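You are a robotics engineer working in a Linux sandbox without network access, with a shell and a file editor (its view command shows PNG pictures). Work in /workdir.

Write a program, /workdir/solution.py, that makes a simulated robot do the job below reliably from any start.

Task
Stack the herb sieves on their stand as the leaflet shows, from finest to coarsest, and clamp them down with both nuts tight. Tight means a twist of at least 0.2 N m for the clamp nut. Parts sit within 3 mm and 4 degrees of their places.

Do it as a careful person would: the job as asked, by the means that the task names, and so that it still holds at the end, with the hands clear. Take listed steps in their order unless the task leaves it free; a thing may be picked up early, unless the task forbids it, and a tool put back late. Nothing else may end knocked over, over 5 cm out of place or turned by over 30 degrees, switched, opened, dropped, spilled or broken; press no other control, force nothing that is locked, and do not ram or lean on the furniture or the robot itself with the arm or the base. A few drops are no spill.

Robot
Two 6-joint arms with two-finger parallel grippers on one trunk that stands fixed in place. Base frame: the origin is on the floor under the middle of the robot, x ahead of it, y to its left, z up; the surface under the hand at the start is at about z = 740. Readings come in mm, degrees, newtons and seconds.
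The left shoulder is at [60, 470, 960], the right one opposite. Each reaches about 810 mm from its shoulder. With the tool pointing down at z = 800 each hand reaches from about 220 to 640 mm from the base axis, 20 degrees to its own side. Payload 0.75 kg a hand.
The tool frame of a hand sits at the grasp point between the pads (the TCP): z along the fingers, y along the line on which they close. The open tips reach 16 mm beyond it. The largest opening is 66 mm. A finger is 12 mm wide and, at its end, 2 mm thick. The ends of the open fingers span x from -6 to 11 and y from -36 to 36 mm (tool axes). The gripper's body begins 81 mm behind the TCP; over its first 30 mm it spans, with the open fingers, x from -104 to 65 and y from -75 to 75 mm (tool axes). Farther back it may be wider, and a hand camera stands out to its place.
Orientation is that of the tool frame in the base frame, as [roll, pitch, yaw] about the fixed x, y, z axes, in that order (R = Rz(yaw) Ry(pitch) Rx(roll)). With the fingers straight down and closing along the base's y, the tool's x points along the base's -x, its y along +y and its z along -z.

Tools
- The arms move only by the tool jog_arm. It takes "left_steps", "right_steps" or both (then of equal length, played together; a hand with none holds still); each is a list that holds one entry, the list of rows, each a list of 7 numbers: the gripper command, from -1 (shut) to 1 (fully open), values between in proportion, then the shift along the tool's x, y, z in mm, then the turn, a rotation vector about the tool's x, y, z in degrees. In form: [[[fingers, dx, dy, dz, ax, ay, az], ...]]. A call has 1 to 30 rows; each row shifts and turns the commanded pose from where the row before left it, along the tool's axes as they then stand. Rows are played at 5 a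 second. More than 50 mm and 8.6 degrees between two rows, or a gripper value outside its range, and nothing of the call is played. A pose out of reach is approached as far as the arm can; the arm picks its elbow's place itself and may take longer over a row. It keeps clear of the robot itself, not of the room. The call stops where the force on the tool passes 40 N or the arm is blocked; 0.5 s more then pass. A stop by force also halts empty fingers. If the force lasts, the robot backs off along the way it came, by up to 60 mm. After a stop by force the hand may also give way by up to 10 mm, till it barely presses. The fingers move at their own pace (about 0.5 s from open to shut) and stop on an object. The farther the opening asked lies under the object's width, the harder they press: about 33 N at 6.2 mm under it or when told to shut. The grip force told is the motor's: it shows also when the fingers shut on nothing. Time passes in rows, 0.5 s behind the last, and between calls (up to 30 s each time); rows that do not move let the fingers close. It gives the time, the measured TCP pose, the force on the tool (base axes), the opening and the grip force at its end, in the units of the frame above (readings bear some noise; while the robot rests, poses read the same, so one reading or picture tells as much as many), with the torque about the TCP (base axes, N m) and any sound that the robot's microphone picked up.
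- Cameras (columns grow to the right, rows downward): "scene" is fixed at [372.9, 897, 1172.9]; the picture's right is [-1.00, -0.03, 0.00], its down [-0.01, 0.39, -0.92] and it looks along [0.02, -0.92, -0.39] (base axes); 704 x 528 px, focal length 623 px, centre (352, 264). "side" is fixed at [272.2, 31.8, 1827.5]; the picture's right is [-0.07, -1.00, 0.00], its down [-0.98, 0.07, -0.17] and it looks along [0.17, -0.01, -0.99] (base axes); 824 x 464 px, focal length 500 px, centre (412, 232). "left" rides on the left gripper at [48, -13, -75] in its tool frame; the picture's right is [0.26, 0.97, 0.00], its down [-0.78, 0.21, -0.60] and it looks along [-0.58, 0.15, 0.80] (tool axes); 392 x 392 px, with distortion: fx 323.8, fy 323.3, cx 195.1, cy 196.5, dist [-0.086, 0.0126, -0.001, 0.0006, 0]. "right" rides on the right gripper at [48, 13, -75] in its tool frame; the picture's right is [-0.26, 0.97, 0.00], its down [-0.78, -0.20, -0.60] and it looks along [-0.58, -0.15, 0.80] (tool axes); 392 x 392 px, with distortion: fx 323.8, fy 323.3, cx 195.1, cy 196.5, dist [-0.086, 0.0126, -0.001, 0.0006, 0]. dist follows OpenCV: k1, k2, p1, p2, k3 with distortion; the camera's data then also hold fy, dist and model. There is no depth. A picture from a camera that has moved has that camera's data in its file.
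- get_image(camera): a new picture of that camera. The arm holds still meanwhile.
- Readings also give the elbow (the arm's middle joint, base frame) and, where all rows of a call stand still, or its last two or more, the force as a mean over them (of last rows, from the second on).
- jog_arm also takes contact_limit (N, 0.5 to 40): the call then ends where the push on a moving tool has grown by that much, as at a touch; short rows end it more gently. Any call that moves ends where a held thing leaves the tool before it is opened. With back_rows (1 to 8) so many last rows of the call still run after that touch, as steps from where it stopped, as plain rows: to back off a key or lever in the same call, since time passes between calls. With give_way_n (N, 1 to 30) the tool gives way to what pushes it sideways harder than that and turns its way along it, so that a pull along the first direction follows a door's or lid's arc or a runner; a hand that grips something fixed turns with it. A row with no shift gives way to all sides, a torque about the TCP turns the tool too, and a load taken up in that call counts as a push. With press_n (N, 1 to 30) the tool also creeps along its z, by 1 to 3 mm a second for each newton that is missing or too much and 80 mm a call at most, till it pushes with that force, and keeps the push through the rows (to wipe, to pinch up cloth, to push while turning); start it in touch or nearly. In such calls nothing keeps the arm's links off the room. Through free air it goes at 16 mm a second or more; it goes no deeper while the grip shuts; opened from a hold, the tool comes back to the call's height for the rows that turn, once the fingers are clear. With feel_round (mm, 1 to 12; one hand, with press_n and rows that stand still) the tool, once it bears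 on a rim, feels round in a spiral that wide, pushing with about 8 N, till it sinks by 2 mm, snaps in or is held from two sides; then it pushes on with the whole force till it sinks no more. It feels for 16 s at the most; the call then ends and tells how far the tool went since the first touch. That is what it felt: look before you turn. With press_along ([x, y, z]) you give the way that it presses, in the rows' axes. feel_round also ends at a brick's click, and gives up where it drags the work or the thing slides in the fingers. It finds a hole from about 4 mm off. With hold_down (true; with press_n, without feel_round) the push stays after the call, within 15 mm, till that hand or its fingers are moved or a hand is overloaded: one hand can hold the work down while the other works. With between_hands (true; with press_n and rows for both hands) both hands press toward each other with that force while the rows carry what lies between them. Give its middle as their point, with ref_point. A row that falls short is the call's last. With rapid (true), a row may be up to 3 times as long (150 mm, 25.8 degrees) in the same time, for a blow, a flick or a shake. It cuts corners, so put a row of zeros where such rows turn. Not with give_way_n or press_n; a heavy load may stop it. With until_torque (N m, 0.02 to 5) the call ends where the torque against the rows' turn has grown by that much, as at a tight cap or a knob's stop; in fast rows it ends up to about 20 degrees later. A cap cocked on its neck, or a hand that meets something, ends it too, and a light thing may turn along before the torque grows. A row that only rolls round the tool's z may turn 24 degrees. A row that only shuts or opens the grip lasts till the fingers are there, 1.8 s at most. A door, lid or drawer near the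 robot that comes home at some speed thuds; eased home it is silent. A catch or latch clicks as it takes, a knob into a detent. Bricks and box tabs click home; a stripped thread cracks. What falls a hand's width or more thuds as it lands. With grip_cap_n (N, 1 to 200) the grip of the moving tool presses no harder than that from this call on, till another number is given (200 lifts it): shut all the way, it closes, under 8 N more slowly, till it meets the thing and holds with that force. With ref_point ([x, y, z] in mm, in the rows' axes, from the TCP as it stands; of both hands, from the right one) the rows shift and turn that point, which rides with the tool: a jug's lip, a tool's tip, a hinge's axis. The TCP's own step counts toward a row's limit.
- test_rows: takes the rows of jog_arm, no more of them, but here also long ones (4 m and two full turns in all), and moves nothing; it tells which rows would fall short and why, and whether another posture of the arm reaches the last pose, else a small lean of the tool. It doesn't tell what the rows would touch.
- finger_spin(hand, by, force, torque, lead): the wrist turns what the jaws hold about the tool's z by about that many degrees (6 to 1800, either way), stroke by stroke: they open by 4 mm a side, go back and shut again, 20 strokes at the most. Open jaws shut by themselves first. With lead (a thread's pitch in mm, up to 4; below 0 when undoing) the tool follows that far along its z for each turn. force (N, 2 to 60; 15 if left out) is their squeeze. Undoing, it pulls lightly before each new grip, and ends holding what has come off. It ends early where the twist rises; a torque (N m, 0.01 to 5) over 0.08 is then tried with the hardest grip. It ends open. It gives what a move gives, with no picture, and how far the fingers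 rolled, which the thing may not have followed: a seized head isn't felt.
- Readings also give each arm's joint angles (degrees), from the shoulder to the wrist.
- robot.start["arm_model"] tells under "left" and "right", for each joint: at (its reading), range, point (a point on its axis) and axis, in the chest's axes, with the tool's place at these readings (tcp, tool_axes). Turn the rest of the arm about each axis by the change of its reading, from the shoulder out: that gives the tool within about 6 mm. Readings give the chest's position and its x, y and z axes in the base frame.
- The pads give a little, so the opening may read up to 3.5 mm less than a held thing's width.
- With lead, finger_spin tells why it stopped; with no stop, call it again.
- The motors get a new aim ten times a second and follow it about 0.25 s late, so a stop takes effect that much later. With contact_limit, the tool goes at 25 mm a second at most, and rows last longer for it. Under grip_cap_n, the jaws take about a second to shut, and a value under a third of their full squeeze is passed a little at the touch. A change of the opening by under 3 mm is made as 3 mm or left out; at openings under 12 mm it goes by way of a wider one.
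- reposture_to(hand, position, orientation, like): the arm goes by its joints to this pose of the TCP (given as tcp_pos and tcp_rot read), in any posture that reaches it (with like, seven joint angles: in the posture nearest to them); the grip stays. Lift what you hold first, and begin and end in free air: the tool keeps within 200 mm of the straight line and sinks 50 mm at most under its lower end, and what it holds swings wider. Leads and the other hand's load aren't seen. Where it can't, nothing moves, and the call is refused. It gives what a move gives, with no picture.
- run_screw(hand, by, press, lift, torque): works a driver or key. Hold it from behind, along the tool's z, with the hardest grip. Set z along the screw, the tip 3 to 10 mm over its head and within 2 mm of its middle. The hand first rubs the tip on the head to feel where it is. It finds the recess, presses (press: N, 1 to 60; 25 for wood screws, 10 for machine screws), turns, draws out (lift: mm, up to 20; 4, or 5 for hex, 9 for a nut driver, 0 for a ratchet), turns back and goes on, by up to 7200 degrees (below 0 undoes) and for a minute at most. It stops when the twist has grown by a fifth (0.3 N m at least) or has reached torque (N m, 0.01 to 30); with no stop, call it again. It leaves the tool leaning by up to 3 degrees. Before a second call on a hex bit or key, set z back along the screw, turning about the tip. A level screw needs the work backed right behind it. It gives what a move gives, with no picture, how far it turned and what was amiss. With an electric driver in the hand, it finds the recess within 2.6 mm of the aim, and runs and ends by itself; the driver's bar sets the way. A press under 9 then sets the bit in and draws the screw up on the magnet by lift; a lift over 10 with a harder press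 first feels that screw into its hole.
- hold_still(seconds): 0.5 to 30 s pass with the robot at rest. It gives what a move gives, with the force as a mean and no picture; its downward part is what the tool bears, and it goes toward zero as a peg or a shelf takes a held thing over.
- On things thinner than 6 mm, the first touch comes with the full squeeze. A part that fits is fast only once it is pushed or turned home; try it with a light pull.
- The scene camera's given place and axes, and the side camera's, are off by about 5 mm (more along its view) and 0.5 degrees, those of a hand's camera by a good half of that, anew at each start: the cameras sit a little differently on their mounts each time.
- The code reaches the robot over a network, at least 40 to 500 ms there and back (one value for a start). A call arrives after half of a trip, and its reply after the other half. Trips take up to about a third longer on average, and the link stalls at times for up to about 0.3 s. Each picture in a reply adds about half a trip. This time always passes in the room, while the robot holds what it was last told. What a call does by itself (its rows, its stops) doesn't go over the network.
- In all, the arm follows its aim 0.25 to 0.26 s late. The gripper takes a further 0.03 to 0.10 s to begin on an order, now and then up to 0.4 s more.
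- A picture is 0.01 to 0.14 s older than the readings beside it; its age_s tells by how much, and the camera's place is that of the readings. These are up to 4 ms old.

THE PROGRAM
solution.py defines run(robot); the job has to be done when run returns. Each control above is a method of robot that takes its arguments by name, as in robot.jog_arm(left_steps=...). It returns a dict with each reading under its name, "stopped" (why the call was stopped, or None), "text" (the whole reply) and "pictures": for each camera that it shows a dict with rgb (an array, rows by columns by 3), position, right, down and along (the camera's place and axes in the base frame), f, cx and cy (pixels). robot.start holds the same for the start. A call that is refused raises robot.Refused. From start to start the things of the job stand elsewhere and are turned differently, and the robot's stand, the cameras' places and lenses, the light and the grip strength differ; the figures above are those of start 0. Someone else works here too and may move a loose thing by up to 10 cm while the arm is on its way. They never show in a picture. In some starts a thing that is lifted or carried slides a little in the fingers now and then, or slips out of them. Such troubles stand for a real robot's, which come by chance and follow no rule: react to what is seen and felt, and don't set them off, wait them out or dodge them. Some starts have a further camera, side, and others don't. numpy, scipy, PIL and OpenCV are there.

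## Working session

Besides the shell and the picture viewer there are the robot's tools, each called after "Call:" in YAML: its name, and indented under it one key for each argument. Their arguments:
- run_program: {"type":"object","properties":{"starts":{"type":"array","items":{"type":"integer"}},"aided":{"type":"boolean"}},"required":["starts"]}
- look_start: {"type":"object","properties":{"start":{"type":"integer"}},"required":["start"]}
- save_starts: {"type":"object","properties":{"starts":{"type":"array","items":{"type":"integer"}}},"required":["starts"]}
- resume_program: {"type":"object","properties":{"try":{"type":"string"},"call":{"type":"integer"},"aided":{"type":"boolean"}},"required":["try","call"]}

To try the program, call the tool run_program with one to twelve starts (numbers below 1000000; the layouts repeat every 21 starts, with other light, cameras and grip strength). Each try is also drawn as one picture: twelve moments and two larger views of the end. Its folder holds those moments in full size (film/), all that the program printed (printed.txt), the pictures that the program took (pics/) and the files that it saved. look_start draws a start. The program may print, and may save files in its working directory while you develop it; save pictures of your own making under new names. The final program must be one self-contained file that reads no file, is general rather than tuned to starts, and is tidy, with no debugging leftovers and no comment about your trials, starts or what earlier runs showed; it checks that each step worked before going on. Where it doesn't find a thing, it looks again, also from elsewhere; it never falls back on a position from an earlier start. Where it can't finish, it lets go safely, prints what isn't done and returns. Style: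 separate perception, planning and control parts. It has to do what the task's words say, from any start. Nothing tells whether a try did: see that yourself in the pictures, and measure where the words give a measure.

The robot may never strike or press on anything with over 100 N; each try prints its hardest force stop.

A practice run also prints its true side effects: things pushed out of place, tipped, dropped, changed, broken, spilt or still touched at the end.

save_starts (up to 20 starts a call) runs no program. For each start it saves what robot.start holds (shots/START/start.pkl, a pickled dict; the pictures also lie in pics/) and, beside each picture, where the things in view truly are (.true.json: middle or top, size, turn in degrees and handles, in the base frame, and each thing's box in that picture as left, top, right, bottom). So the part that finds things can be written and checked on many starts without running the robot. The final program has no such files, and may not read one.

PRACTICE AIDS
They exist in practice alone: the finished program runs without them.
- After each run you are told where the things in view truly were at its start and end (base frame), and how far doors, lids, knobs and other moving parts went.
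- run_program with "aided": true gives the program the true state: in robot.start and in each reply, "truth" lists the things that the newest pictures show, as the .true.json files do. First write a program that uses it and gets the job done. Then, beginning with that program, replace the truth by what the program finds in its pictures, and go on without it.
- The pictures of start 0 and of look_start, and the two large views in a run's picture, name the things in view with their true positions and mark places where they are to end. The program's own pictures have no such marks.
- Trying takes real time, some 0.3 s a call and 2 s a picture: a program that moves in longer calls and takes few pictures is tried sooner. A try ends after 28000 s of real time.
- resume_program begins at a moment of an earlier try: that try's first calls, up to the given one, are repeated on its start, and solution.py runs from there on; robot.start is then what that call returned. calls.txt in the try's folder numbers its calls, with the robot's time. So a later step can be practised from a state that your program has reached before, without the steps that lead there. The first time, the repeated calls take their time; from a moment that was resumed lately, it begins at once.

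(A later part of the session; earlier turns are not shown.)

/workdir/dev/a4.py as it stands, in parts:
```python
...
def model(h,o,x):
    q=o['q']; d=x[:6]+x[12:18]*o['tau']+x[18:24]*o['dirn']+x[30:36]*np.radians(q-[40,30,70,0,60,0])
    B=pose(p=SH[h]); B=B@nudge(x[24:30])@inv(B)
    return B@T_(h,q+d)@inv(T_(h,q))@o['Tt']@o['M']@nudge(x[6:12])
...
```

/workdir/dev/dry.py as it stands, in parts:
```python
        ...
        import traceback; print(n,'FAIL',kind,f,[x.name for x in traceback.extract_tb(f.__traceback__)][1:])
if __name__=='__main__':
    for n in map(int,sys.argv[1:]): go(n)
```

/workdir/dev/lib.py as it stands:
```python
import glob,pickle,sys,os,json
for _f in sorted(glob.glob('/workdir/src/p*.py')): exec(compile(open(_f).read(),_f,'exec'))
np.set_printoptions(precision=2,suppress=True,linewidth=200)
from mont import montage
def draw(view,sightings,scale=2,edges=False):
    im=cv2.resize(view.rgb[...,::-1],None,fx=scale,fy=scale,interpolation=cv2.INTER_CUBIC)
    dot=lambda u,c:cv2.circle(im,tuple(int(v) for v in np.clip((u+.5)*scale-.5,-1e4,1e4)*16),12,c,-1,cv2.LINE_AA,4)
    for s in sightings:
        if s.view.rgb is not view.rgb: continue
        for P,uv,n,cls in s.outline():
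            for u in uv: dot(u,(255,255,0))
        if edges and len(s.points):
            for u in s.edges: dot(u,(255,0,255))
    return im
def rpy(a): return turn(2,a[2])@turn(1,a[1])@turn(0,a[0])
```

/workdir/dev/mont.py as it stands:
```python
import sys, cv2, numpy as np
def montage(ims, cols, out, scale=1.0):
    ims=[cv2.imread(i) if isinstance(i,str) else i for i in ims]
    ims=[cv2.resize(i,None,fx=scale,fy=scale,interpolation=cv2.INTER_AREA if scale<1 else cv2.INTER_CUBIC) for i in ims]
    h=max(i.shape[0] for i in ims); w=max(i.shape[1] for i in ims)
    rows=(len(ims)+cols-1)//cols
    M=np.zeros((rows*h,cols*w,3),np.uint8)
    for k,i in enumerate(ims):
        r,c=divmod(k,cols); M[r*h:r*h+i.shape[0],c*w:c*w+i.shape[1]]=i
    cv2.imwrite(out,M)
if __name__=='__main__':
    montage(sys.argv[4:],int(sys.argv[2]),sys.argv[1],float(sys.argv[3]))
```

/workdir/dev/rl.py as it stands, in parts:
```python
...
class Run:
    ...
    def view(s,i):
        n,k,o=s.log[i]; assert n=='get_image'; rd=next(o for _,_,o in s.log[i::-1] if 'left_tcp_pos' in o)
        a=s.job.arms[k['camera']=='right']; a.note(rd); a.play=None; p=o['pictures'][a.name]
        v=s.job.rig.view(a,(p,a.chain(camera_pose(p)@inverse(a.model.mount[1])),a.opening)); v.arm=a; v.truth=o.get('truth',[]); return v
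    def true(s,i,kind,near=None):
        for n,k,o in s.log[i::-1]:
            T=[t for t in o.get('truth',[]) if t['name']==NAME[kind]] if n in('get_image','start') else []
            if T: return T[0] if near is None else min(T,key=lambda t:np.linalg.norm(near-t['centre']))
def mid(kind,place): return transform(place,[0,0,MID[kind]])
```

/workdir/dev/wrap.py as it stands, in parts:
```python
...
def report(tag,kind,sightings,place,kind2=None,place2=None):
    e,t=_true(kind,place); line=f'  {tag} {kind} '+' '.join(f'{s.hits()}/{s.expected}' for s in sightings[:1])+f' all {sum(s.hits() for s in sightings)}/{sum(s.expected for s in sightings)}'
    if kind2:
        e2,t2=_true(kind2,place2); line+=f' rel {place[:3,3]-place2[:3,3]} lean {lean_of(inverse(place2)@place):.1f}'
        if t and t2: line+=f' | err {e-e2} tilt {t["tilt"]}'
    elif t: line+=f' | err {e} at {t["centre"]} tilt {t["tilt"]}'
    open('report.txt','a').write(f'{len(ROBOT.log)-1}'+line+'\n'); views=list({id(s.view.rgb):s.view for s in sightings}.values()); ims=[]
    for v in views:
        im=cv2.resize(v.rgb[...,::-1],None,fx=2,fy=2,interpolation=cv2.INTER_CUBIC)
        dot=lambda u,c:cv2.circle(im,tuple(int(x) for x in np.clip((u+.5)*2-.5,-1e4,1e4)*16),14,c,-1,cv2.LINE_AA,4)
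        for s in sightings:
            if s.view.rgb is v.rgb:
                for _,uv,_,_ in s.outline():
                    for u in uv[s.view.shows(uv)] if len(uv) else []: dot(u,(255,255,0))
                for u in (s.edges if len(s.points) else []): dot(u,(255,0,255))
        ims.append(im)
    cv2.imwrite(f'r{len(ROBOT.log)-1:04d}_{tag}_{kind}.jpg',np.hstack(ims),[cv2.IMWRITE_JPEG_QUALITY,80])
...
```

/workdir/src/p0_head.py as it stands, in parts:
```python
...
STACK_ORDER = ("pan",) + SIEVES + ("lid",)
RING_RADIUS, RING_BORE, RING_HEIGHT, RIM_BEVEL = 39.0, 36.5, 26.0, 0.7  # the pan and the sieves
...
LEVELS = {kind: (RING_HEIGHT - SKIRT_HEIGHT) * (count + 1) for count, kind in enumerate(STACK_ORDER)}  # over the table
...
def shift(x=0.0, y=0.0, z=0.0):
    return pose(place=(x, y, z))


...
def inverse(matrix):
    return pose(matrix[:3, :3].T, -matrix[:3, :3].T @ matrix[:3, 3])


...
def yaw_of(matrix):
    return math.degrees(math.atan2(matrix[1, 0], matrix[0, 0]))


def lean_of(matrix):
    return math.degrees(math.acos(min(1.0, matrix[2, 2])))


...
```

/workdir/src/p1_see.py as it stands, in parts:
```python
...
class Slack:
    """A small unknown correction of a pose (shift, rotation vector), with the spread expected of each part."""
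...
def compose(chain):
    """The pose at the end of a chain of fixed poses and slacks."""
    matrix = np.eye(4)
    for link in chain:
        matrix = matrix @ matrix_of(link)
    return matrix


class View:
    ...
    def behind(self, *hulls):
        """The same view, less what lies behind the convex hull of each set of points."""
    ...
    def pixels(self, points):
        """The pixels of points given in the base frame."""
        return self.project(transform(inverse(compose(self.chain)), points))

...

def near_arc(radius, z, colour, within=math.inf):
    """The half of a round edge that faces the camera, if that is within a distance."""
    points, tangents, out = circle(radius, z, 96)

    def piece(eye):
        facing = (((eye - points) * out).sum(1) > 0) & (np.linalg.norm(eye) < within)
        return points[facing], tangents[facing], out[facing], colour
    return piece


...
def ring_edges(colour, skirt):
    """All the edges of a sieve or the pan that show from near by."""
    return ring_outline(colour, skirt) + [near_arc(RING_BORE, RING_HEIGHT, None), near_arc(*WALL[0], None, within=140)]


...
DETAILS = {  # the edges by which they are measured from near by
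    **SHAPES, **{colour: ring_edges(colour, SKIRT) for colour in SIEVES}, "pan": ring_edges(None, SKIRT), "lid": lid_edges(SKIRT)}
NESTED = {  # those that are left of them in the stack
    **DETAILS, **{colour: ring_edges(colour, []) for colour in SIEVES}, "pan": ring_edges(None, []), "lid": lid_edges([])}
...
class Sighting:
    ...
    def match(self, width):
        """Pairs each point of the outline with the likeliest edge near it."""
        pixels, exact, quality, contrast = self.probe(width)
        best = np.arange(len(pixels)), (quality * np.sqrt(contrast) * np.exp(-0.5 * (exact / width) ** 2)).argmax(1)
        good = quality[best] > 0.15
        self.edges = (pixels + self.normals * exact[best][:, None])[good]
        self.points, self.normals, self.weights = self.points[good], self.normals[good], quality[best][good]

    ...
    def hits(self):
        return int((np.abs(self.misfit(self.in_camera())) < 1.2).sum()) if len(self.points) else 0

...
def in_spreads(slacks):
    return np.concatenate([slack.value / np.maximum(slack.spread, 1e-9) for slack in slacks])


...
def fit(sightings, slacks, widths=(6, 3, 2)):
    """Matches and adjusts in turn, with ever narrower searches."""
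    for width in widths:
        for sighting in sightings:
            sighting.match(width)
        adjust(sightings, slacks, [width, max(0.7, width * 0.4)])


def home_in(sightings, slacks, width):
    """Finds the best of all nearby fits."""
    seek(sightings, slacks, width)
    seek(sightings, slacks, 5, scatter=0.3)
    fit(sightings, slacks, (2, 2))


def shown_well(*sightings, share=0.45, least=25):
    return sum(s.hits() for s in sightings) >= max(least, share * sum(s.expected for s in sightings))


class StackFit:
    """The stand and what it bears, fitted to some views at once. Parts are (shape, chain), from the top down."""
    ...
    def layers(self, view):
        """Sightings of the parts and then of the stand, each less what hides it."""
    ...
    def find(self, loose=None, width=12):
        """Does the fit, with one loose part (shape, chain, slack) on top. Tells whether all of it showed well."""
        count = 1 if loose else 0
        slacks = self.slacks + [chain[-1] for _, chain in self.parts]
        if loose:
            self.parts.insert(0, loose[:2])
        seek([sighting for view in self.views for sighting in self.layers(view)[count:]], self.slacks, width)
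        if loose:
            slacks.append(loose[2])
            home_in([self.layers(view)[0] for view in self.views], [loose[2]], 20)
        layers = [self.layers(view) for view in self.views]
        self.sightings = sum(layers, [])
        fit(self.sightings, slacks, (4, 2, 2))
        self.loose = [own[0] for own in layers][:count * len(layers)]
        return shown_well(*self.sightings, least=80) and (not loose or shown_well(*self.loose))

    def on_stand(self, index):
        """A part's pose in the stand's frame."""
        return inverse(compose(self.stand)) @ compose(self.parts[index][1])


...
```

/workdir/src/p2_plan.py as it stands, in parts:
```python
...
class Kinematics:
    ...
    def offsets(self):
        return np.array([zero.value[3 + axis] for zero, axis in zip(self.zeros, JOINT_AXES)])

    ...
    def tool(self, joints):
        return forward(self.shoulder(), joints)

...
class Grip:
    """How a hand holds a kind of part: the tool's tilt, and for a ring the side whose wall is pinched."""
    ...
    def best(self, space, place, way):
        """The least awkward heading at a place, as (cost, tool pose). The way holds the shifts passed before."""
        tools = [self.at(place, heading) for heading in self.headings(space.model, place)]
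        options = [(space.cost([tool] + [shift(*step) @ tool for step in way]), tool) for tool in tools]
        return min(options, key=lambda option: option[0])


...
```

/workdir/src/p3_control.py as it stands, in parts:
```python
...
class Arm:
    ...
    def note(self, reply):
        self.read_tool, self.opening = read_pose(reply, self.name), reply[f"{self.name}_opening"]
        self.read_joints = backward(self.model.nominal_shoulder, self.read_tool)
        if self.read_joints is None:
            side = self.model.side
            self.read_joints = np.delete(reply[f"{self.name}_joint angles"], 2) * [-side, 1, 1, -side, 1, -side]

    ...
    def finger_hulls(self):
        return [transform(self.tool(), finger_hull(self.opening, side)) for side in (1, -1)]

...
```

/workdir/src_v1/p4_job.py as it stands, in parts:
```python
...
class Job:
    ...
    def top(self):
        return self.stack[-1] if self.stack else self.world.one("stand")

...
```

Call:
run_program:
  starts: [0,2,5,9,10,13,14,15]
  aided: true

```text
start 0: the program ran to its end; ended at 498 s after 315 calls; force stops 0; side effects: sieve orange is still touched; picture: runs/015_start0/film.png
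truly, at the start (base frame, mm): catch pan middle [496.0, -302.0, 753.0], turned 66.0 degrees; green sieve middle [645.0, 239.0, 753.0], turned 104.0 degrees; red sieve middle [387.0, 265.0, 753.0], turned 95.0 degrees; blue sieve middle [617.0, -189.0, 753.0], turned -161.0 degrees; yellow sieve middle [562.0, 388.0, 753.0], turned -147.0 degrees; purple sieve middle [579.0, 124.0, 753.0], turned -97.0 degrees; orange sieve middle [500.0, -180.0, 753.0], turned -90.0 degrees; sieve lid middle [386.0, -121.0, 753.0], turned 40.0 degrees; clamp bar middle [383.0, 93.0, 755.0], turned -170.0 degrees; clamp nut middle [506.0, 255.0, 749.0], turned -75.0 degrees; clamp nut middle [542.0, -394.0, 749.0], turned -166.0 degrees; sieve stand middle [570.0, -20.0, 847.0], turned -90.0 degrees
truly, at the end (base frame, mm): catch pan middle [570.0, -20.0, 772.0], turned 14.0 degrees; green sieve middle [571.0, -20.0, 791.0], turned 135.0 degrees; red sieve middle [570.0, -20.0, 810.0], turned 14.0 degrees; blue sieve middle [570.0, -20.0, 829.0], turned -159.0 degrees; yellow sieve middle [569.0, -20.0, 848.0], turned 111.0 degrees; purple sieve middle [569.0, -19.0, 866.0], turned -32.0 degrees; orange sieve middle [570.0, -19.0, 930.0], turned -43.0 degrees; sieve lid middle [386.0, -121.0, 753.0], turned 40.0 degrees; clamp bar middle [383.0, 93.0, 755.0], turned -170.0 degrees; clamp nut middle [506.0, 255.0, 749.0], turned -75.0 degrees; clamp nut middle [542.0, -394.0, 749.0], turned -166.0 degrees; sieve stand middle [570.0, -20.0, 847.0], turned -90.0 degrees; leaflet middle [846.0, -147.0, 873.0], turned -99.0 degrees
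313   ! the right arm cannot reach far enough
314   ! there is no clear way for the arm
315   ! there is no clear way for the arm
315   ! the right arm cannot reach far enough
315   ! the right arm cannot reach far enough
315   ! the right arm cannot reach far enough
                    ~~~~~~~~^^^^^^
  File "solution.py", line 1295, in line
    raise Failure(f"the {self.name} arm cannot reach far enough")
<run_path>.Failure: the right arm cannot reach far enough

calls 315 pics 113 cpu 83

start 2: the program ran to its end; ended at 559 s after 349 calls; force stops 0; side effects: none; picture: runs/015_start2/film.png
truly, at the start (base frame, mm): catch pan middle [324.0, -124.0, 753.0], turned -150.0 degrees; green sieve middle [320.0, 238.0, 753.0], turned 168.0 degrees; red sieve middle [412.0, 426.0, 753.0], turned 42.0 degrees; blue sieve middle [434.0, -393.0, 753.0], turned 66.0 degrees; yellow sieve middle [641.0, 330.0, 753.0], turned -109.0 degrees; purple sieve middle [674.0, 194.0, 753.0], turned -169.0 degrees; orange sieve middle [321.0, 56.0, 753.0], turned 58.0 degrees; sieve lid middle [591.0, -227.0, 753.0], turned 108.0 degrees; clamp bar middle [420.0, 71.0, 755.0], turned -88.0 degrees; clamp nut middle [523.0, 320.0, 749.0], turned -60.0 degrees; clamp nut middle [610.0, 84.0, 749.0], turned 88.0 degrees; sieve stand middle [520.0, 80.0, 847.0], turned -90.0 degrees
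truly, at the end (base frame, mm): catch pan middle [520.0, 81.0, 772.0], turned -24.0 degrees; green sieve middle [521.0, 81.0, 791.0], turned 91.0 degrees; red sieve middle [521.0, 80.0, 810.0], turned -45.0 degrees; blue sieve middle [521.0, 80.0, 829.0], turned 167.0 degrees; yellow sieve middle [521.0, 80.0, 848.0], turned -152.0 degrees; purple sieve middle [522.0, 80.0, 867.0], turned -153.0 degrees; orange sieve middle [521.0, 80.0, 886.0], turned -4.0 degrees; sieve lid middle [520.0, 80.0, 905.0], turned 174.0 degrees; clamp bar middle [420.0, 71.0, 755.0], turned -88.0 degrees; clamp nut middle [523.0, 320.0, 749.0], turned -60.0 degrees; clamp nut middle [610.0, 84.0, 749.0], turned 88.0 degrees; sieve stand middle [520.0, 80.0, 847.0], turned -90.0 degrees
calls 349 pics 124 cpu 88

start 5: the program ran to its end; ended at 717 s after 378 calls; force stops 0; side effects: none; picture: runs/015_start5/film.png
truly, at the start (base frame, mm): catch pan middle [405.0, -459.0, 753.0], turned -168.0 degrees; green sieve middle [387.0, -208.0, 753.0], turned -124.0 degrees; red sieve middle [446.0, 274.0, 753.0], turned -72.0 degrees; blue sieve middle [620.0, -418.0, 753.0], turned 175.0 degrees; yellow sieve middle [479.0, 121.0, 753.0], turned 179.0 degrees; purple sieve middle [536.0, -8.0, 753.0], turned -114.0 degrees; orange sieve middle [360.0, -335.0, 753.0], turned 150.0 degrees; sieve lid middle [493.0, -578.0, 753.0], turned -89.0 degrees; clamp bar middle [653.0, -165.0, 755.0], turned -103.0 degrees; clamp nut middle [386.0, 4.0, 749.0], turned -66.0 degrees; clamp nut middle [618.0, -292.0, 749.0], turned -114.0 degrees; sieve stand middle [520.0, -170.0, 847.0], turned -90.0 degrees
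truly, at the end (base frame, mm): catch pan middle [521.0, -170.0, 772.0], turned -76.0 degrees; green sieve middle [520.0, -169.0, 791.0], turned -69.0 degrees; red sieve middle [520.0, -168.0, 810.0], turned -114.0 degrees; blue sieve middle [520.0, -168.0, 829.0], turned -136.0 degrees; yellow sieve middle [520.0, -169.0, 848.0], turned 104.0 degrees; purple sieve middle [521.0, -170.0, 867.0], turned -140.0 degrees; orange sieve middle [520.0, -170.0, 886.0], turned 180.0 degrees; sieve lid middle [520.0, -169.0, 905.0], turned -18.0 degrees; clamp bar middle [653.0, -165.0, 755.0], turned -103.0 degrees; clamp nut middle [386.0, 4.0, 749.0], turned -66.0 degrees; clamp nut middle [618.0, -292.0, 749.0], turned -114.0 degrees; sieve stand middle [520.0, -170.0, 847.0], turned -90.0 degrees; leaflet middle [805.0, -326.0, 873.0], turned -88.0 degrees
calls 378 pics 135 cpu 98

start 9: the program ran to its end; ended at 577 s after 391 calls; force stops 0; side effects: none; picture: runs/015_start9/film.png
truly, at the start (base frame, mm): catch pan middle [497.0, -246.0, 753.0], turned 99.0 degrees; green sieve middle [324.0, 129.0, 753.0], turned 83.0 degrees; red sieve middle [510.0, 229.0, 753.0], turned -99.0 degrees; blue sieve middle [561.0, -364.0, 753.0], turned 90.0 degrees; yellow sieve middle [683.0, 259.0, 753.0], turned 113.0 degrees; purple sieve middle [693.0, 114.0, 753.0], turned 106.0 degrees; orange sieve middle [567.0, -129.0, 753.0], turned 170.0 degrees; sieve lid middle [609.0, -239.0, 753.0], turned 169.0 degrees; clamp bar middle [368.0, -126.0, 755.0], turned -169.0 degrees; clamp nut middle [418.0, 265.0, 749.0], turned -132.0 degrees; clamp nut middle [332.0, -66.0, 749.0], turned 78.0 degrees; sieve stand middle [520.0, 30.0,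 847.0], turned -90.0 degrees
truly, at the end (base frame, mm): catch pan middle [520.0, 30.0, 772.0], turned 38.0 degrees; green sieve middle [519.0, 30.0, 791.0], turned -6.0 degrees; red sieve middle [519.0, 29.0, 810.0], turned -154.0 degrees; blue sieve middle [518.0, 29.0, 829.0], turned -174.0 degrees; yellow sieve middle [519.0, 29.0, 848.0], turned 110.0 degrees; purple sieve middle [519.0, 29.0, 867.0], turned 118.0 degrees; orange sieve middle [519.0, 29.0, 886.0], turned 97.0 degrees; sieve lid middle [519.0, 30.0, 905.0], turned -143.0 degrees; clamp bar middle [368.0, -126.0, 755.0], turned -169.0 degrees; clamp nut middle [418.0, 265.0, 749.0], turned -132.0 degrees; clamp nut middle [332.0, -66.0, 749.0], turned 78.0 degrees; sieve stand middle [520.0, 30.0, 847.0], turned -90.0 degrees
calls 391 pics 140 cpu 108

start 10: the program ran to its end; ended at 143 s after 67 calls; force stops 0; side effects: sieve pan is still touched; picture: runs/015_start10/film.png
truly, at the start (base frame, mm): catch pan middle [378.0, -319.0, 753.0], turned -68.0 degrees; green sieve middle [385.0, 6.0, 753.0], turned 20.0 degrees; red sieve middle [391.0, 191.0, 753.0], turned 80.0 degrees; blue sieve middle [574.0, -215.0, 753.0], turned 176.0 degrees; yellow sieve middle [522.0, 318.0, 753.0], turned 38.0 degrees; purple sieve middle [673.0, 117.0, 753.0], turned 88.0 degrees; orange sieve middle [488.0, -520.0, 753.0], turned 82.0 degrees; sieve lid middle [673.0, -241.0, 753.0], turned 92.0 degrees; clamp bar middle [415.0, -173.0, 755.0], turned 38.0 degrees; clamp nut middle [420.0, 105.0, 749.0], turned -158.0 degrees; clamp nut middle [598.0, -443.0, 749.0], turned -168.0 degrees; sieve stand middle [570.0, -70.0, 847.0], turned -90.0 degrees
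truly, at the end (base frame, mm): catch pan middle [570.0, -70.0, 789.0], turned 41.0 degrees; green sieve middle [385.0, 6.0, 753.0], turned 20.0 degrees; red sieve middle [391.0, 191.0, 753.0], turned 80.0 degrees; blue sieve middle [574.0, -215.0, 753.0], turned 176.0 degrees; yellow sieve middle [471.0, 296.0, 753.0], turned 39.0 degrees; purple sieve middle [673.0, 117.0, 753.0], turned 88.0 degrees; orange sieve middle [488.0, -520.0, 753.0], turned 82.0 degrees; sieve lid middle [673.0, -241.0, 753.0], turned 92.0 degrees; clamp bar middle [415.0, -173.0, 755.0], turned 38.0 degrees; clamp nut middle [420.0, 105.0, 749.0], turned -158.0 degrees; clamp nut middle [598.0, -443.0, 749.0], turned -168.0 degrees; sieve stand middle [570.0, -70.0, 847.0], turned -90.0 degrees; leaflet middle [848.0, -209.0, 873.0], turned -89.0 degrees
67   ! the right arm cannot reach far enough
67   ! the right arm cannot reach far enough
67   ! the right arm cannot reach far enough
67   ! the right arm cannot reach far enough
67   ! the right arm cannot reach far enough
67   ! the right arm cannot reach far enough
                    ~~~~~~~~^^^^^^
  File "solution.py", line 1295, in line
    raise Failure(f"the {self.name} arm cannot reach far enough")
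<run_path>.Failure: the right arm cannot reach far enough

calls 67 pics 32 cpu 41

start 13: the program ran to its end; ended at 538 s after 373 calls; force stops 0; side effects: none; picture: runs/015_start13/film.png
truly, at the start (base frame, mm): catch pan middle [359.0, -307.0, 753.0], turned -62.0 degrees; green sieve middle [273.0, 175.0, 753.0], turned 53.0 degrees; red sieve middle [343.0, 336.0, 753.0], turned -119.0 degrees; blue sieve middle [601.0, -144.0, 753.0], turned -79.0 degrees; yellow sieve middle [591.0, 345.0, 753.0], turned 117.0 degrees; purple sieve middle [657.0, 136.0, 753.0], turned 95.0 degrees; orange sieve middle [316.0, -62.0, 753.0], turned 168.0 degrees; sieve lid middle [441.0, -165.0, 753.0], turned -172.0 degrees; clamp bar middle [432.0, 32.0, 755.0], turned -87.0 degrees; clamp nut middle [541.0, 195.0, 749.0], turned 52.0 degrees; clamp nut middle [600.0, -256.0, 749.0], turned 47.0 degrees; sieve stand middle [520.0, 30.0, 847.0], turned -90.0 degrees; leaflet middle [798.0, -158.0, 873.0], turned -81.0 degrees
truly, at the end (base frame, mm): catch pan middle [520.0, 31.0, 772.0], turned 17.0 degrees; green sieve middle [519.0, 31.0, 791.0], turned -150.0 degrees; red sieve middle [519.0, 30.0, 810.0], turned 162.0 degrees; blue sieve middle [520.0, 30.0, 829.0], turned -136.0 degrees; yellow sieve middle [520.0, 29.0, 848.0], turned 77.0 degrees; purple sieve middle [520.0, 29.0, 867.0], turned 124.0 degrees; orange sieve middle [520.0, 29.0, 886.0], turned -157.0 degrees; sieve lid middle [520.0, 29.0, 905.0], turned 84.0 degrees; clamp bar middle [432.0, 32.0, 755.0], turned -87.0 degrees; clamp nut middle [541.0, 195.0, 749.0], turned 52.0 degrees; clamp nut middle [600.0, -256.0, 749.0], turned 47.0 degrees; sieve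 stand middle [520.0, 30.0, 847.0], turned -90.0 degrees; leaflet middle [798.0, -158.0, 873.0], turned -81.0 degrees
calls 373 pics 131 cpu 96

start 14: the program ran to its end; ended at 588 s after 390 calls; force stops 0; side effects: none; picture: runs/015_start14/film.png
truly, at the start (base frame, mm): catch pan middle [406.0, -278.0, 753.0], turned -20.0 degrees; green sieve middle [412.0, 110.0, 753.0], turned -119.0 degrees; red sieve middle [617.0, 374.0, 753.0], turned -67.0 degrees; blue sieve middle [581.0, -209.0, 753.0], turned 60.0 degrees; yellow sieve middle [555.0, 164.0, 753.0], turned -69.0 degrees; purple sieve middle [694.0, 141.0, 753.0], turned 71.0 degrees; orange sieve middle [417.0, -146.0, 753.0], turned -157.0 degrees; sieve lid middle [629.0, -335.0, 753.0], turned -34.0 degrees; clamp bar middle [285.0, 41.0, 755.0], turned 59.0 degrees; clamp nut middle [470.0, 269.0, 749.0], turned 126.0 degrees; clamp nut middle [505.0, -496.0, 749.0], turned 146.0 degrees; sieve stand middle [570.0, -20.0, 847.0], turned -90.0 degrees
truly, at the end (base frame, mm): catch pan middle [570.0, -20.0, 772.0], turned 50.0 degrees; green sieve middle [570.0, -20.0, 791.0], turned 172.0 degrees; red sieve middle [570.0, -20.0, 810.0], turned -159.0 degrees; blue sieve middle [570.0, -20.0, 829.0], turned 87.0 degrees; yellow sieve middle [569.0, -20.0, 848.0], turned -12.0 degrees; purple sieve middle [569.0, -20.0, 867.0], turned 75.0 degrees; orange sieve middle [569.0, -20.0, 886.0], turned -89.0 degrees; sieve lid middle [569.0, -20.0, 905.0], turned 26.0 degrees; clamp bar middle [285.0, 41.0, 755.0], turned 59.0 degrees; clamp nut middle [470.0, 269.0, 749.0], turned 126.0 degrees; clamp nut middle [505.0, -496.0, 749.0], turned 146.0 degrees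; sieve stand middle [570.0, -20.0, 847.0], turned -90.0 degrees
196   ! the yellow has moved
calls 390 pics 143 cpu 99

start 15: the program ran to its end; ended at 612 s after 423 calls; force stops 0; side effects: sieve purple is still touched; picture: runs/015_start15/film.png
truly, at the start (base frame, mm): catch pan middle [354.0, -198.0, 753.0], turned 88.0 degrees; green sieve middle [676.0, 289.0, 753.0], turned 166.0 degrees; red sieve middle [273.0, 324.0, 753.0], turned 47.0 degrees; blue sieve middle [290.0, -301.0, 753.0], turned 93.0 degrees; yellow sieve middle [403.0, 408.0, 753.0], turned 107.0 degrees; purple sieve middle [611.0, -103.0, 753.0], turned -15.0 degrees; orange sieve middle [387.0, 12.0, 753.0], turned -32.0 degrees; sieve lid middle [586.0, -239.0, 753.0], turned -148.0 degrees; clamp bar middle [414.0, 243.0, 755.0], turned -41.0 degrees; clamp nut middle [643.0, 181.0, 749.0], turned -124.0 degrees; clamp nut middle [461.0, -161.0, 749.0], turned 130.0 degrees; sieve stand middle [520.0, 80.0, 847.0], turned -90.0 degrees
truly, at the end (base frame, mm): catch pan middle [519.0, 80.0, 772.0], turned 173.0 degrees; green sieve middle [519.0, 79.0, 791.0], turned -112.0 degrees; red sieve middle [519.0, 80.0, 810.0], turned -75.0 degrees; blue sieve middle [519.0, 79.0, 829.0], turned -9.0 degrees; yellow sieve middle [520.0, 78.0, 848.0], turned 20.0 degrees; purple sieve middle [520.0, 80.0, 888.0], turned -59.0 degrees; orange sieve middle [387.0, 12.0, 753.0], turned -32.0 degrees; sieve lid middle [586.0, -239.0, 753.0], turned -148.0 degrees; clamp bar middle [414.0, 243.0, 755.0], turned -41.0 degrees; clamp nut middle [643.0, 181.0, 749.0], turned -124.0 degrees; clamp nut middle [461.0, -161.0, 749.0], turned 130.0 degrees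; sieve stand middle [520.0, 80.0, 847.0], turned -90.0 degrees; leaflet middle [787.0, -24.0, 873.0], turned -92.0 degrees
224   ! the blue does not show over the stand
423   ! the right arm cannot reach far enough
423   ! the right arm cannot reach far enough
423   ! the right arm cannot reach far enough
423   ! the right arm cannot reach far enough
423   ! the right arm cannot reach far enough
423   ! the right arm cannot reach far enough
                    ~~~~~~~~^^^^^^
  File "solution.py", line 1295, in line
    raise Failure(f"the {self.name} arm cannot reach far enough")
<run_path>.Failure: the right arm cannot reach far enough

calls 423 pics 139 cpu 95
```

```bash
cd /workdir && cat > dev/z5.py <<'E'
from rl import *
for run in sys.argv[1:]:
    R=Run(run); o=next(o for _,_,o in R.log[::-1] if 'left_tcp_pos' in o)
    for a in R.job.arms: a.note(o); print(run,a.name,a.read_joints,a.model.offsets(),a.tool()[:3,3],yaw_of(a.tool()))
E
cd dev; python3 z5.py 015_start0 015_start10 015_start15; cd ..; tail -n 22 runs/015_start0/report.txt | cut -c1-150 | head -16; tail -n 12 runs/015_start10/report.txt | head -7; grep -n "#" runs/015_start15/report.txt | cut -c1-100; grep -B8 "does not show" runs/015_start15/report.txt
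```

```text
015_start0 left [-29.    40.89  48.19 -26.52  76.03  58.09] [-0.55  0.17 -0.1   2.13 -0.27 -1.33] [536.53 105.71 976.25] 97.04066083941343
015_start0 right [45.35 57.94 22.45 -3.6  69.71  7.96] [ 0.44 -0.18  0.16 -1.31 -0.21  0.77] [547.66   9.27 946.32] -142.31878347561602
015_start10 left [-34.88  43.12  72.44 -36.02  43.91  68.87] [ 0.11 -0.67  0.15 -2.64 -1.23 -3.19] [511.61  52.92 852.09] 103.89880885781596
015_start10 right [ 37.8   69.52  21.64   7.71  84.18 -59.07] [-0.19 -0.06  0.37 -1.67  0.43  3.54] [532.84 -75.93 803.36] -87.23746573519529
015_start15 left [-22.15  22.51  91.78 -38.95  54.64  82.99] [ 0.49 -0.3   0.32 -3.39 -2.31 -1.99] [487.39 184.85 934.36] 100.32529990311639
015_start15 right [ 57.66  63.88  24.28 -19.2   49.46  24.74] [-0.49 -0.05 -0.53 -0.48  4.09  5.37] [499.06 105.79 901.83] -146.9640597120454
270  held purple 29/63 all 492/701 rel [ -0.6  -2.4 125. ] lean 0.4 | err [-0.6 -1.1  1. ] tilt 1
273  held purple 47/61 all 431/632 rel [ -0.5   0.7 114.5] lean 0.6 | err [ 0.3 -1.4  0.5] tilt 1
273 #   in [ 1.   0.8  0.5 -0.6 -0.1  0.5]
277  seated purple 77/110 all 445/649 rel [ -0.3   1.2 114.1] lean 0.8 | err [-0.3 -0.1  0.1] tilt 0
278 # cp
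278 # orange right 35 -1
282  confirm orange 61/66 all 61/66 | err [1.2 1.5 0.9] at [500.0, -180.0, 753.0] tilt 0
290  stand stand 126/140 all 423/578 | err [ 1.3  1.4 -0.1] at [570.0, -20.0, 847.0] tilt 0
294  hand orange 51/64 all 51/64 | err [ 4.   2.4 -0.9] at [572.0, -19.0, 908.0] tilt 5
294  held orange 47/60 all 536/730 rel [  3.3   2.4 155.3] lean 4.5 | err [0.5 0.6 0.3] tilt 5
301  hand orange 49/58 all 49/58 | err [2.3 2.1 1. ] at [569.0, -20.0, 903.0] tilt 0
301  held orange 45/59 all 530/761 rel [ -1.5   0.4 150.2] lean 1.9 | err [-0.2  0.4  0.2] tilt 0
307  hand orange 44/59 all 44/59 | err [0.4 0.9 1. ] at [571.0, -19.0, 897.0] tilt 2
307  held orange 48/59 all 504/749 rel [  1.3   1.8 144.8] lean 1.9 | err [0.  0.5 0.8] tilt 2
313  hand orange 45/58 all 45/58 | err [0.3 1.  1.2] at [570.0, -20.0, 895.0] tilt 4
313  held orange 50/61 all 522/749 rel [  0.5   1.2 142. ] lean 3.7 | err [-0.1  0.5 -0.1] tilt 4
50  confirm pan 113/122 all 113/122 | err [-3.4 -3.9 -1. ] at [378.0, -319.0, 753.0] tilt 0
58  stand stand 92/92 all 336/354 | err [ 1.  -8.3 -0.2] at [570.0, -70.0, 847.0] tilt 0
63  hand pan 62/63 all 62/63 | err [ 1.3 -5.5 -1.2] at [572.0, -71.0, 793.0] tilt 2
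63  held pan 60/62 all 391/424 rel [ 2.  -1.5 39.6] lean 1.9 | err [-0.  -0.8 -0.4] tilt 2
67  hand pan 61/63 all 61/63 | err [ 1.2 -5.  -1.9] at [570.0, -70.0, 789.0] tilt 0
67  held pan 54/59 all 359/422 rel [-0.6 -1.4 34.5] lean 0.2 | err [-0.5 -1.2 -1.5] tilt 0
67 #   ! the right arm cannot reach far enough
1:47 # cp
2:47 # things 12 [array([ 0.5, -0.3,  0.3, -3.4, -2.3, -2. ]), array([-0.5, -0. , -0.5, -0.5,  4.1, 
3:47 # pan left 51 -1
13:78 #   in [ 0.3 -0.6 -0.4 -0.3 -0.1  0.3]
15:83 # cp
16:83 # green left 46 -1
26:110 #   in [ 0.2 -1.8 -0.5 -0.3 -0.4  0.7]
28:115 # cp
29:115 # red left 0 1
39:148 #   in [-0.3  0.7  0.1 -0.4 -0.2 -0. ]
41:153 # cp
44:174 # blue left 0 1
58:221 #   in [-1.7 -1.2  8.2 -2.   0.5 -0.5]
61:224 #   ! the blue does not show over the stand
63:236 # blue left 0 1
75:272 #   in [ 0.6  0.1  0.2  0.6  0.9 -0.1]
77:277 # cp
78:277 # yellow left 10 1
88:309 #   in [ 0.8 -0.3 -0.1 -0.9  1.   0.5]
90:314 # cp
91:314 # purple right 46 -1
105:360 #   in [ 0.7 -2.   5.3 -0.7 -0.2  0.4]
115:393 #   in [ 3.8 -3.4 14.8 -1.  -2.1  0.6]
124:423 #   ! the right arm cannot reach far enough
125:423 #   ! the right arm cannot reach far enough
126:423 #   ! the right arm cannot reach far enough
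127:423 #   ! the right arm cannot reach far enough
128:423 #   ! the right arm cannot reach far enough
129:423 #   ! the right arm cannot reach far enough
214  hand blue 41/57 all 41/57 | err [ 3.5 -8.4  1.8] at [516.0, 82.0, 840.0] tilt 4
214  held blue 29/56 all 540/776 rel [-3.6 -0.2 88.3] lean 2.1 | err [ 0.7 -2.3  1.3] tilt 4
218  hand blue 39/57 all 39/57 | err [ 1.8 -8.1  3.3] at [520.0, 82.0, 838.0] tilt 1
218  held blue 27/58 all 554/783 rel [-1.1 -0.5 86.5] lean 1.0 | err [-1.  -2.6  1.5] tilt 1
221  held blue 24/57 all 574/812 rel [ 0.3 -1.6 84.2] lean 2.0 | err [-1.2 -4.6  1.2] tilt 1
221 #   in [-1.7 -1.2  8.2 -2.   0.5 -0.5]
224  hand blue 42/59 all 42/59 | err [ 0.2 -7.   8.6] at [520.0, 84.0, 847.0] tilt 1
224  held blue 33/62 all 545/798 rel [  0.5   1.  104.3] lean 10.0 | err [-0.3 -1.  10.1] tilt 1
224 #   ! the blue does not show over the stand
```

```bash
cd /workdir && sed -n 44,62p runs/015_start15/report.txt | cut -c1-120; python3 dev/mont.py v/a.png 1 0.75 runs/015_start15/r0218_held_blue.jpg runs/015_start15/r0224_held_blue.jpg
```

```text
174 # blue left 0 1
178  confirm blue 91/124 all 91/124 | err [-0.3 -4.   0.3] at [402.0, 116.0, 753.0] tilt 0
188  stand stand 126/143 all 462/527 | err [-0.6 -4.6 -0. ] at [520.0, 80.0, 847.0] tilt 0
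192  hand blue 38/63 all 38/63 | err [ 0.9 -6.4 -2.7] at [518.0, 80.0, 850.0] tilt 1
192  held blue 33/61 all 626/793 rel [-1.2  0.1 97.4] lean 1.1 | err [ 0.5 -0.3  0.4] tilt 1
195  hand blue 40/61 all 40/61 | err [ 2.4 -8.8  0.5] at [520.0, 81.0, 843.0] tilt 1
195  held blue 41/59 all 542/795 rel [ 2.9 -2.7 89.7] lean 3.5 | err [ 2.3 -3.1 -0.3] tilt 1
204  hand blue 42/57 all 42/57 | err [ 2.8 -8.8  1.1] at [517.0, 83.0, 839.0] tilt 4
204  held blue 43/57 all 541/761 rel [ 0.1  1.1 86.1] lean 2.4 | err [ 2.6 -2.1  0.1] tilt 4
214  hand blue 41/57 all 41/57 | err [ 3.5 -8.4  1.8] at [516.0, 82.0, 840.0] tilt 4
214  held blue 29/56 all 540/776 rel [-3.6 -0.2 88.3] lean 2.1 | err [ 0.7 -2.3  1.3] tilt 4
218  hand blue 39/57 all 39/57 | err [ 1.8 -8.1  3.3] at [520.0, 82.0, 838.0] tilt 1
218  held blue 27/58 all 554/783 rel [-1.1 -0.5 86.5] lean 1.0 | err [-1.  -2.6  1.5] tilt 1
221  held blue 24/57 all 574/812 rel [ 0.3 -1.6 84.2] lean 2.0 | err [-1.2 -4.6  1.2] tilt 1
221 #   in [-1.7 -1.2  8.2 -2.   0.5 -0.5]
224  hand blue 42/59 all 42/59 | err [ 0.2 -7.   8.6] at [520.0, 84.0, 847.0] tilt 1
224  held blue 33/62 all 545/798 rel [  0.5   1.  104.3] lean 10.0 | err [-0.3 -1.  10.1] tilt 1
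224 #   ! the blue does not show over the stand
229  hand blue 42/49 all 42/49 | err [ 3.8 -5.2 13.3] at [378.0, 115.0, 797.0] tilt 10
```

View /workdir/v/a.png

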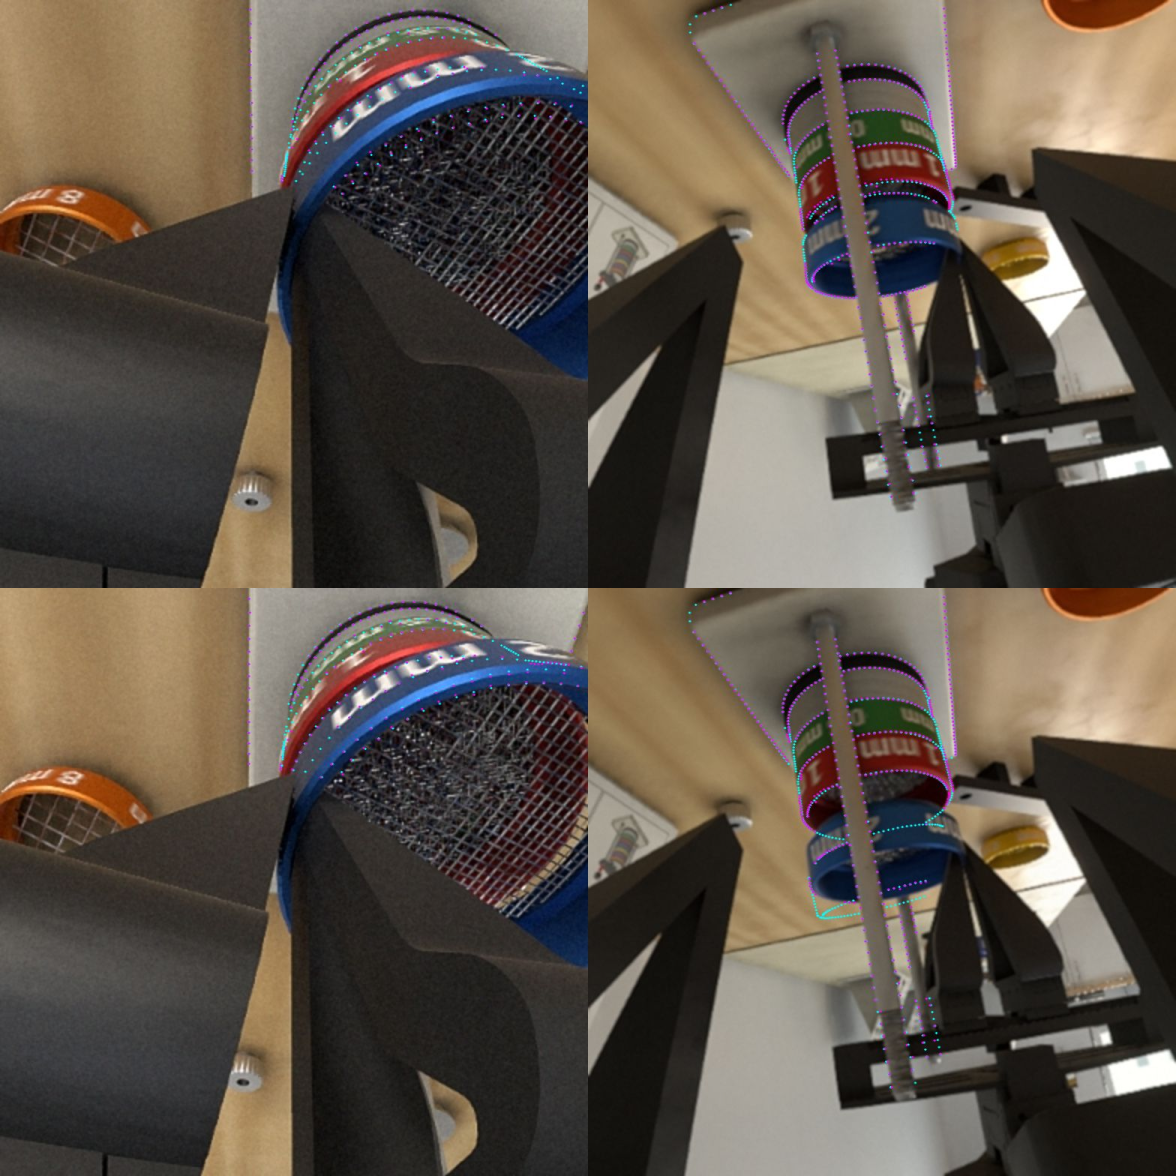

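```bash
cd /workdir && python3 - <<'E'
p='src/p1_see.py'; s=open(p).read()
s=s.replace('''def near_arc(radius, z, colour, within=math.inf):
    """The half of a round edge that faces the camera, if that is within a distance."""''','''def near_arc(radius, z, colour, hole=False, within=math.inf):
    """The half of a round edge that faces the camera, if that is within a distance."""''')
s=s.replace("return points[facing], tangents[facing], out[facing], colour","return points[facing], tangents[facing], out[facing] * (-1 if hole else 1), colour")
s=s.replace("near_arc(RING_BORE, RING_HEIGHT, None)","near_arc(RING_BORE, RING_HEIGHT, colour, hole=True)")
s=s.replace('''def shown_well(''','''def home_in_from(starts, sightings, slack):
    """Homes in from one start after another, till a fit is convincing, and keeps the best."""
    fits = []
    for start in starts:
        slack.value = np.array(start, float)
        home_in(sightings, [slack], 20)
        fits.append((sum(s.hits() for s in sightings) - in_spreads([slack]) @ in_spreads([slack]), slack.value))
        if shown_well(*sightings, share=0.7):
            break
    slack.value = max(fits, key=lambda found: found[0])[1]
    fit(sightings, [slack], (2,))


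def shown_well(''')
s=s.replace('''with one loose part (shape, chain, slack) on top.''','''with one loose part (shape, chain, slack, starts for it) on top.''')
s=s.replace("home_in([self.layers(view)[0] for view in self.views], [loose[2]], 20)","home_in_from(loose[3], [self.layers(view)[0] for view in self.views], loose[2])")
open(p,'w').write(s)
E
cat > dev/z6.py <<'E'
"""Offline check of the held-part fit on logged runs."""
from rl import *
import re,time
SLIPS=[(0,0,0,0,0,0)]+[(0,0,z,0,a,0) for z,a in((0,12),(0,-12),(5,0),(5,12),(5,-12),(0,24),(0,-24))]
def cases(run):
    R=Run(run); L=open(R.dir+'/report.txt').read().split('\n')
    for l,nx in zip(L,L[1:]):
        m=re.match(r'\d+ # (\w+) (left|right) (\d+) (-?\d)$',l)
        if m: g=Grip(m[1],int(m[3]),int(m[4]))
        m=re.match(r'(\d+) +held (\w+)',l)
        if m: yield R,int(m[1]),m[2],g,'#   in' in nx
def one(R,i,kind,g,sunk):
    own,w=R.view(i-1),R.view(i); views=[own.behind(*w.arm.finger_hulls()),w.behind(*own.arm.finger_hulls())]
    stack=STACK_ORDER[:STACK_ORDER.index(kind)][::-1]
    seen=StackFit(views,R.job.world.one('stand').place,[(k,shift(z=LEVELS[k])) for k in stack]); sl=Slack(2.5,.7,2.5,2,6,2)
    good=seen.find(((NESTED if sunk else DETAILS)[kind],own.hand+[sl,inverse(g.tool)],sl,SLIPS))
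    ts=np.array(R.true(i,'stand')['centre'])-[0,0,107]; t=R.true(i,kind); P=compose(seen.parts[0][1])
    return seen,good,sl,np.r_[mid(kind,P)-compose(seen.stand)[:3,3]-(t['centre']-ts),lean_of(seen.on_stand(0))-t['tilt']]
if __name__=='__main__':
    E=[]; V=[]; t0=time.time()
    for run in sys.argv[1:]:
        for R,i,kind,g,sunk in cases(run):
            seen,good,sl,e=one(R,i,kind,g,sunk); E.append(e); V.append(sl.value)
            if not good or np.abs(e).max()>1.8: print(run,i,kind,g.tilt,good,[f'{s.hits()}/{s.expected}' for s in seen.loose],e.round(1),sl.value.round(1))
    print(len(E),np.mean(E,0),np.std(E,0),'slack',np.mean(V,0),np.std(V,0),round((time.time()-t0)/len(E),2))
E
cd dev; (python3 z6.py 015_start15 015_start0 015_start10 015_start2 > /tmp/o1 & python3 z6.py 015_start5 015_start9 015_start13 015_start14 > /tmp/o2; wait); cat /tmp/o1 /tmp/o2
```

```text
015_start15 344 purple 46 True ['29/46', '34/71'] [-3.9 -2.1  0.9 -0.2] [-1.9  1.5  0.1  0.8 -0.9 -1.4]
015_start0 208 yellow 46 True ['41/67', '53/72'] [ 0.7 -0.9 -0.2  2.2] [-1.  -0.2  4.   0.8 -3.6  1.3]
015_start0 219 yellow 46 True ['37/66', '40/67'] [ 1.  -0.1 -0.6  1.8] [-0.9 -0.   4.   0.8 -3.9  1.3]
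109 [-0.   -0.15 -0.04  0.1 ] [0.58 0.67 0.45 0.7 ] slack [-0.75  0.4   0.69  0.06 -1.54 -0.26] [1.28 0.74 1.6  0.9  2.14 1.35] 1.3
015_start5 267 purple 28 True ['36/50', '55/84'] [1.2 0.5 0.1 2.4] [-1.6  0.2  1.6 -0.1 -2.8 -1. ]
015_start5 273 purple 28 True ['34/50', '49/80'] [ 0.9 -0.  -0.5 -1.8] [-1.5  0.2  1.8 -0.  -2.7 -1.1]
015_start5 277 purple 28 True ['37/50', '48/80'] [ 0.8  0.3 -0.3  2.7] [-1.5  0.2  2.1  0.2 -2.6 -1.2]
015_start5 284 purple 28 True ['35/51', '60/81'] [ 0.6  0.  -0.6 -1.8] [-1.3  0.2  1.9  0.5 -2.2 -1.2]
015_start5 309 orange 0 True ['43/65', '62/120'] [0.6 0.5 0.5 2.2] [ 1.1  0.3 -0.4 -1.3 -2.7  0.5]
015_start14 146 red 46 True ['34/49', '52/65'] [ 0.5 -0.1 -0.  -2.1] [-1.3 -0.7  1.2 -1.2 -2.4  2.2]
015_start14 259 purple 46 True ['30/55', '47/73'] [ 0.4 -0.5  0.3  2.7] [-1.  -0.6  2.8 -0.7 -4.1  2.1]
015_start14 263 purple 46 True ['29/53', '49/74'] [ 0.3 -1.  -0.1 -2.1] [-0.3 -0.6  2.  -1.2 -3.9  2.2]
015_start14 271 purple 46 True ['38/55', '46/67'] [ 0.5 -0.5 -0.3 -1.9] [-0.7 -0.1  3.5 -0.3 -3.2  2. ]
015_start14 385 lid 41 True ['66/93', '35/56'] [-1.5  0.1  3.3  0.7] [-0.2  0.5  0.5 -0.4  1.1 -0.2]
158 [ 0.17 -0.04 -0.08 -0.02] [0.46 0.6  0.58 0.79] slack [-1.01  0.23  0.72  0.03 -0.57 -0.08] [1.14 0.56 1.24 0.59 1.34 1.21] 1.15
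```

```bash
cd /workdir/dev && cat > z7.py <<'E'
from z6 import *
ims=[]
for run,idx in (a.split(':') for a in sys.argv[1:]):
    for R,i,kind,g,sunk in cases(run):
        if i==int(idx):
            seen,good,sl,e=one(R,i,kind,g,sunk)
            a=draw(seen.views[0],seen.loose,2,True)[:520]; c=seen.views[1].pixels(mid(kind,compose(seen.parts[0][1]))).astype(int)
            b=draw(seen.views[1],seen.loose,4,True); x,y=np.clip(c*4-260,0,392*4-520); ims.append(np.hstack([a,b[y:y+520,x:x+520]]))
montage(ims,1,'/workdir/v/a.png',.9)
E
python3 z7.py 015_start15:344 015_start14:259 015_start14:385
```

```text
(no output)
```

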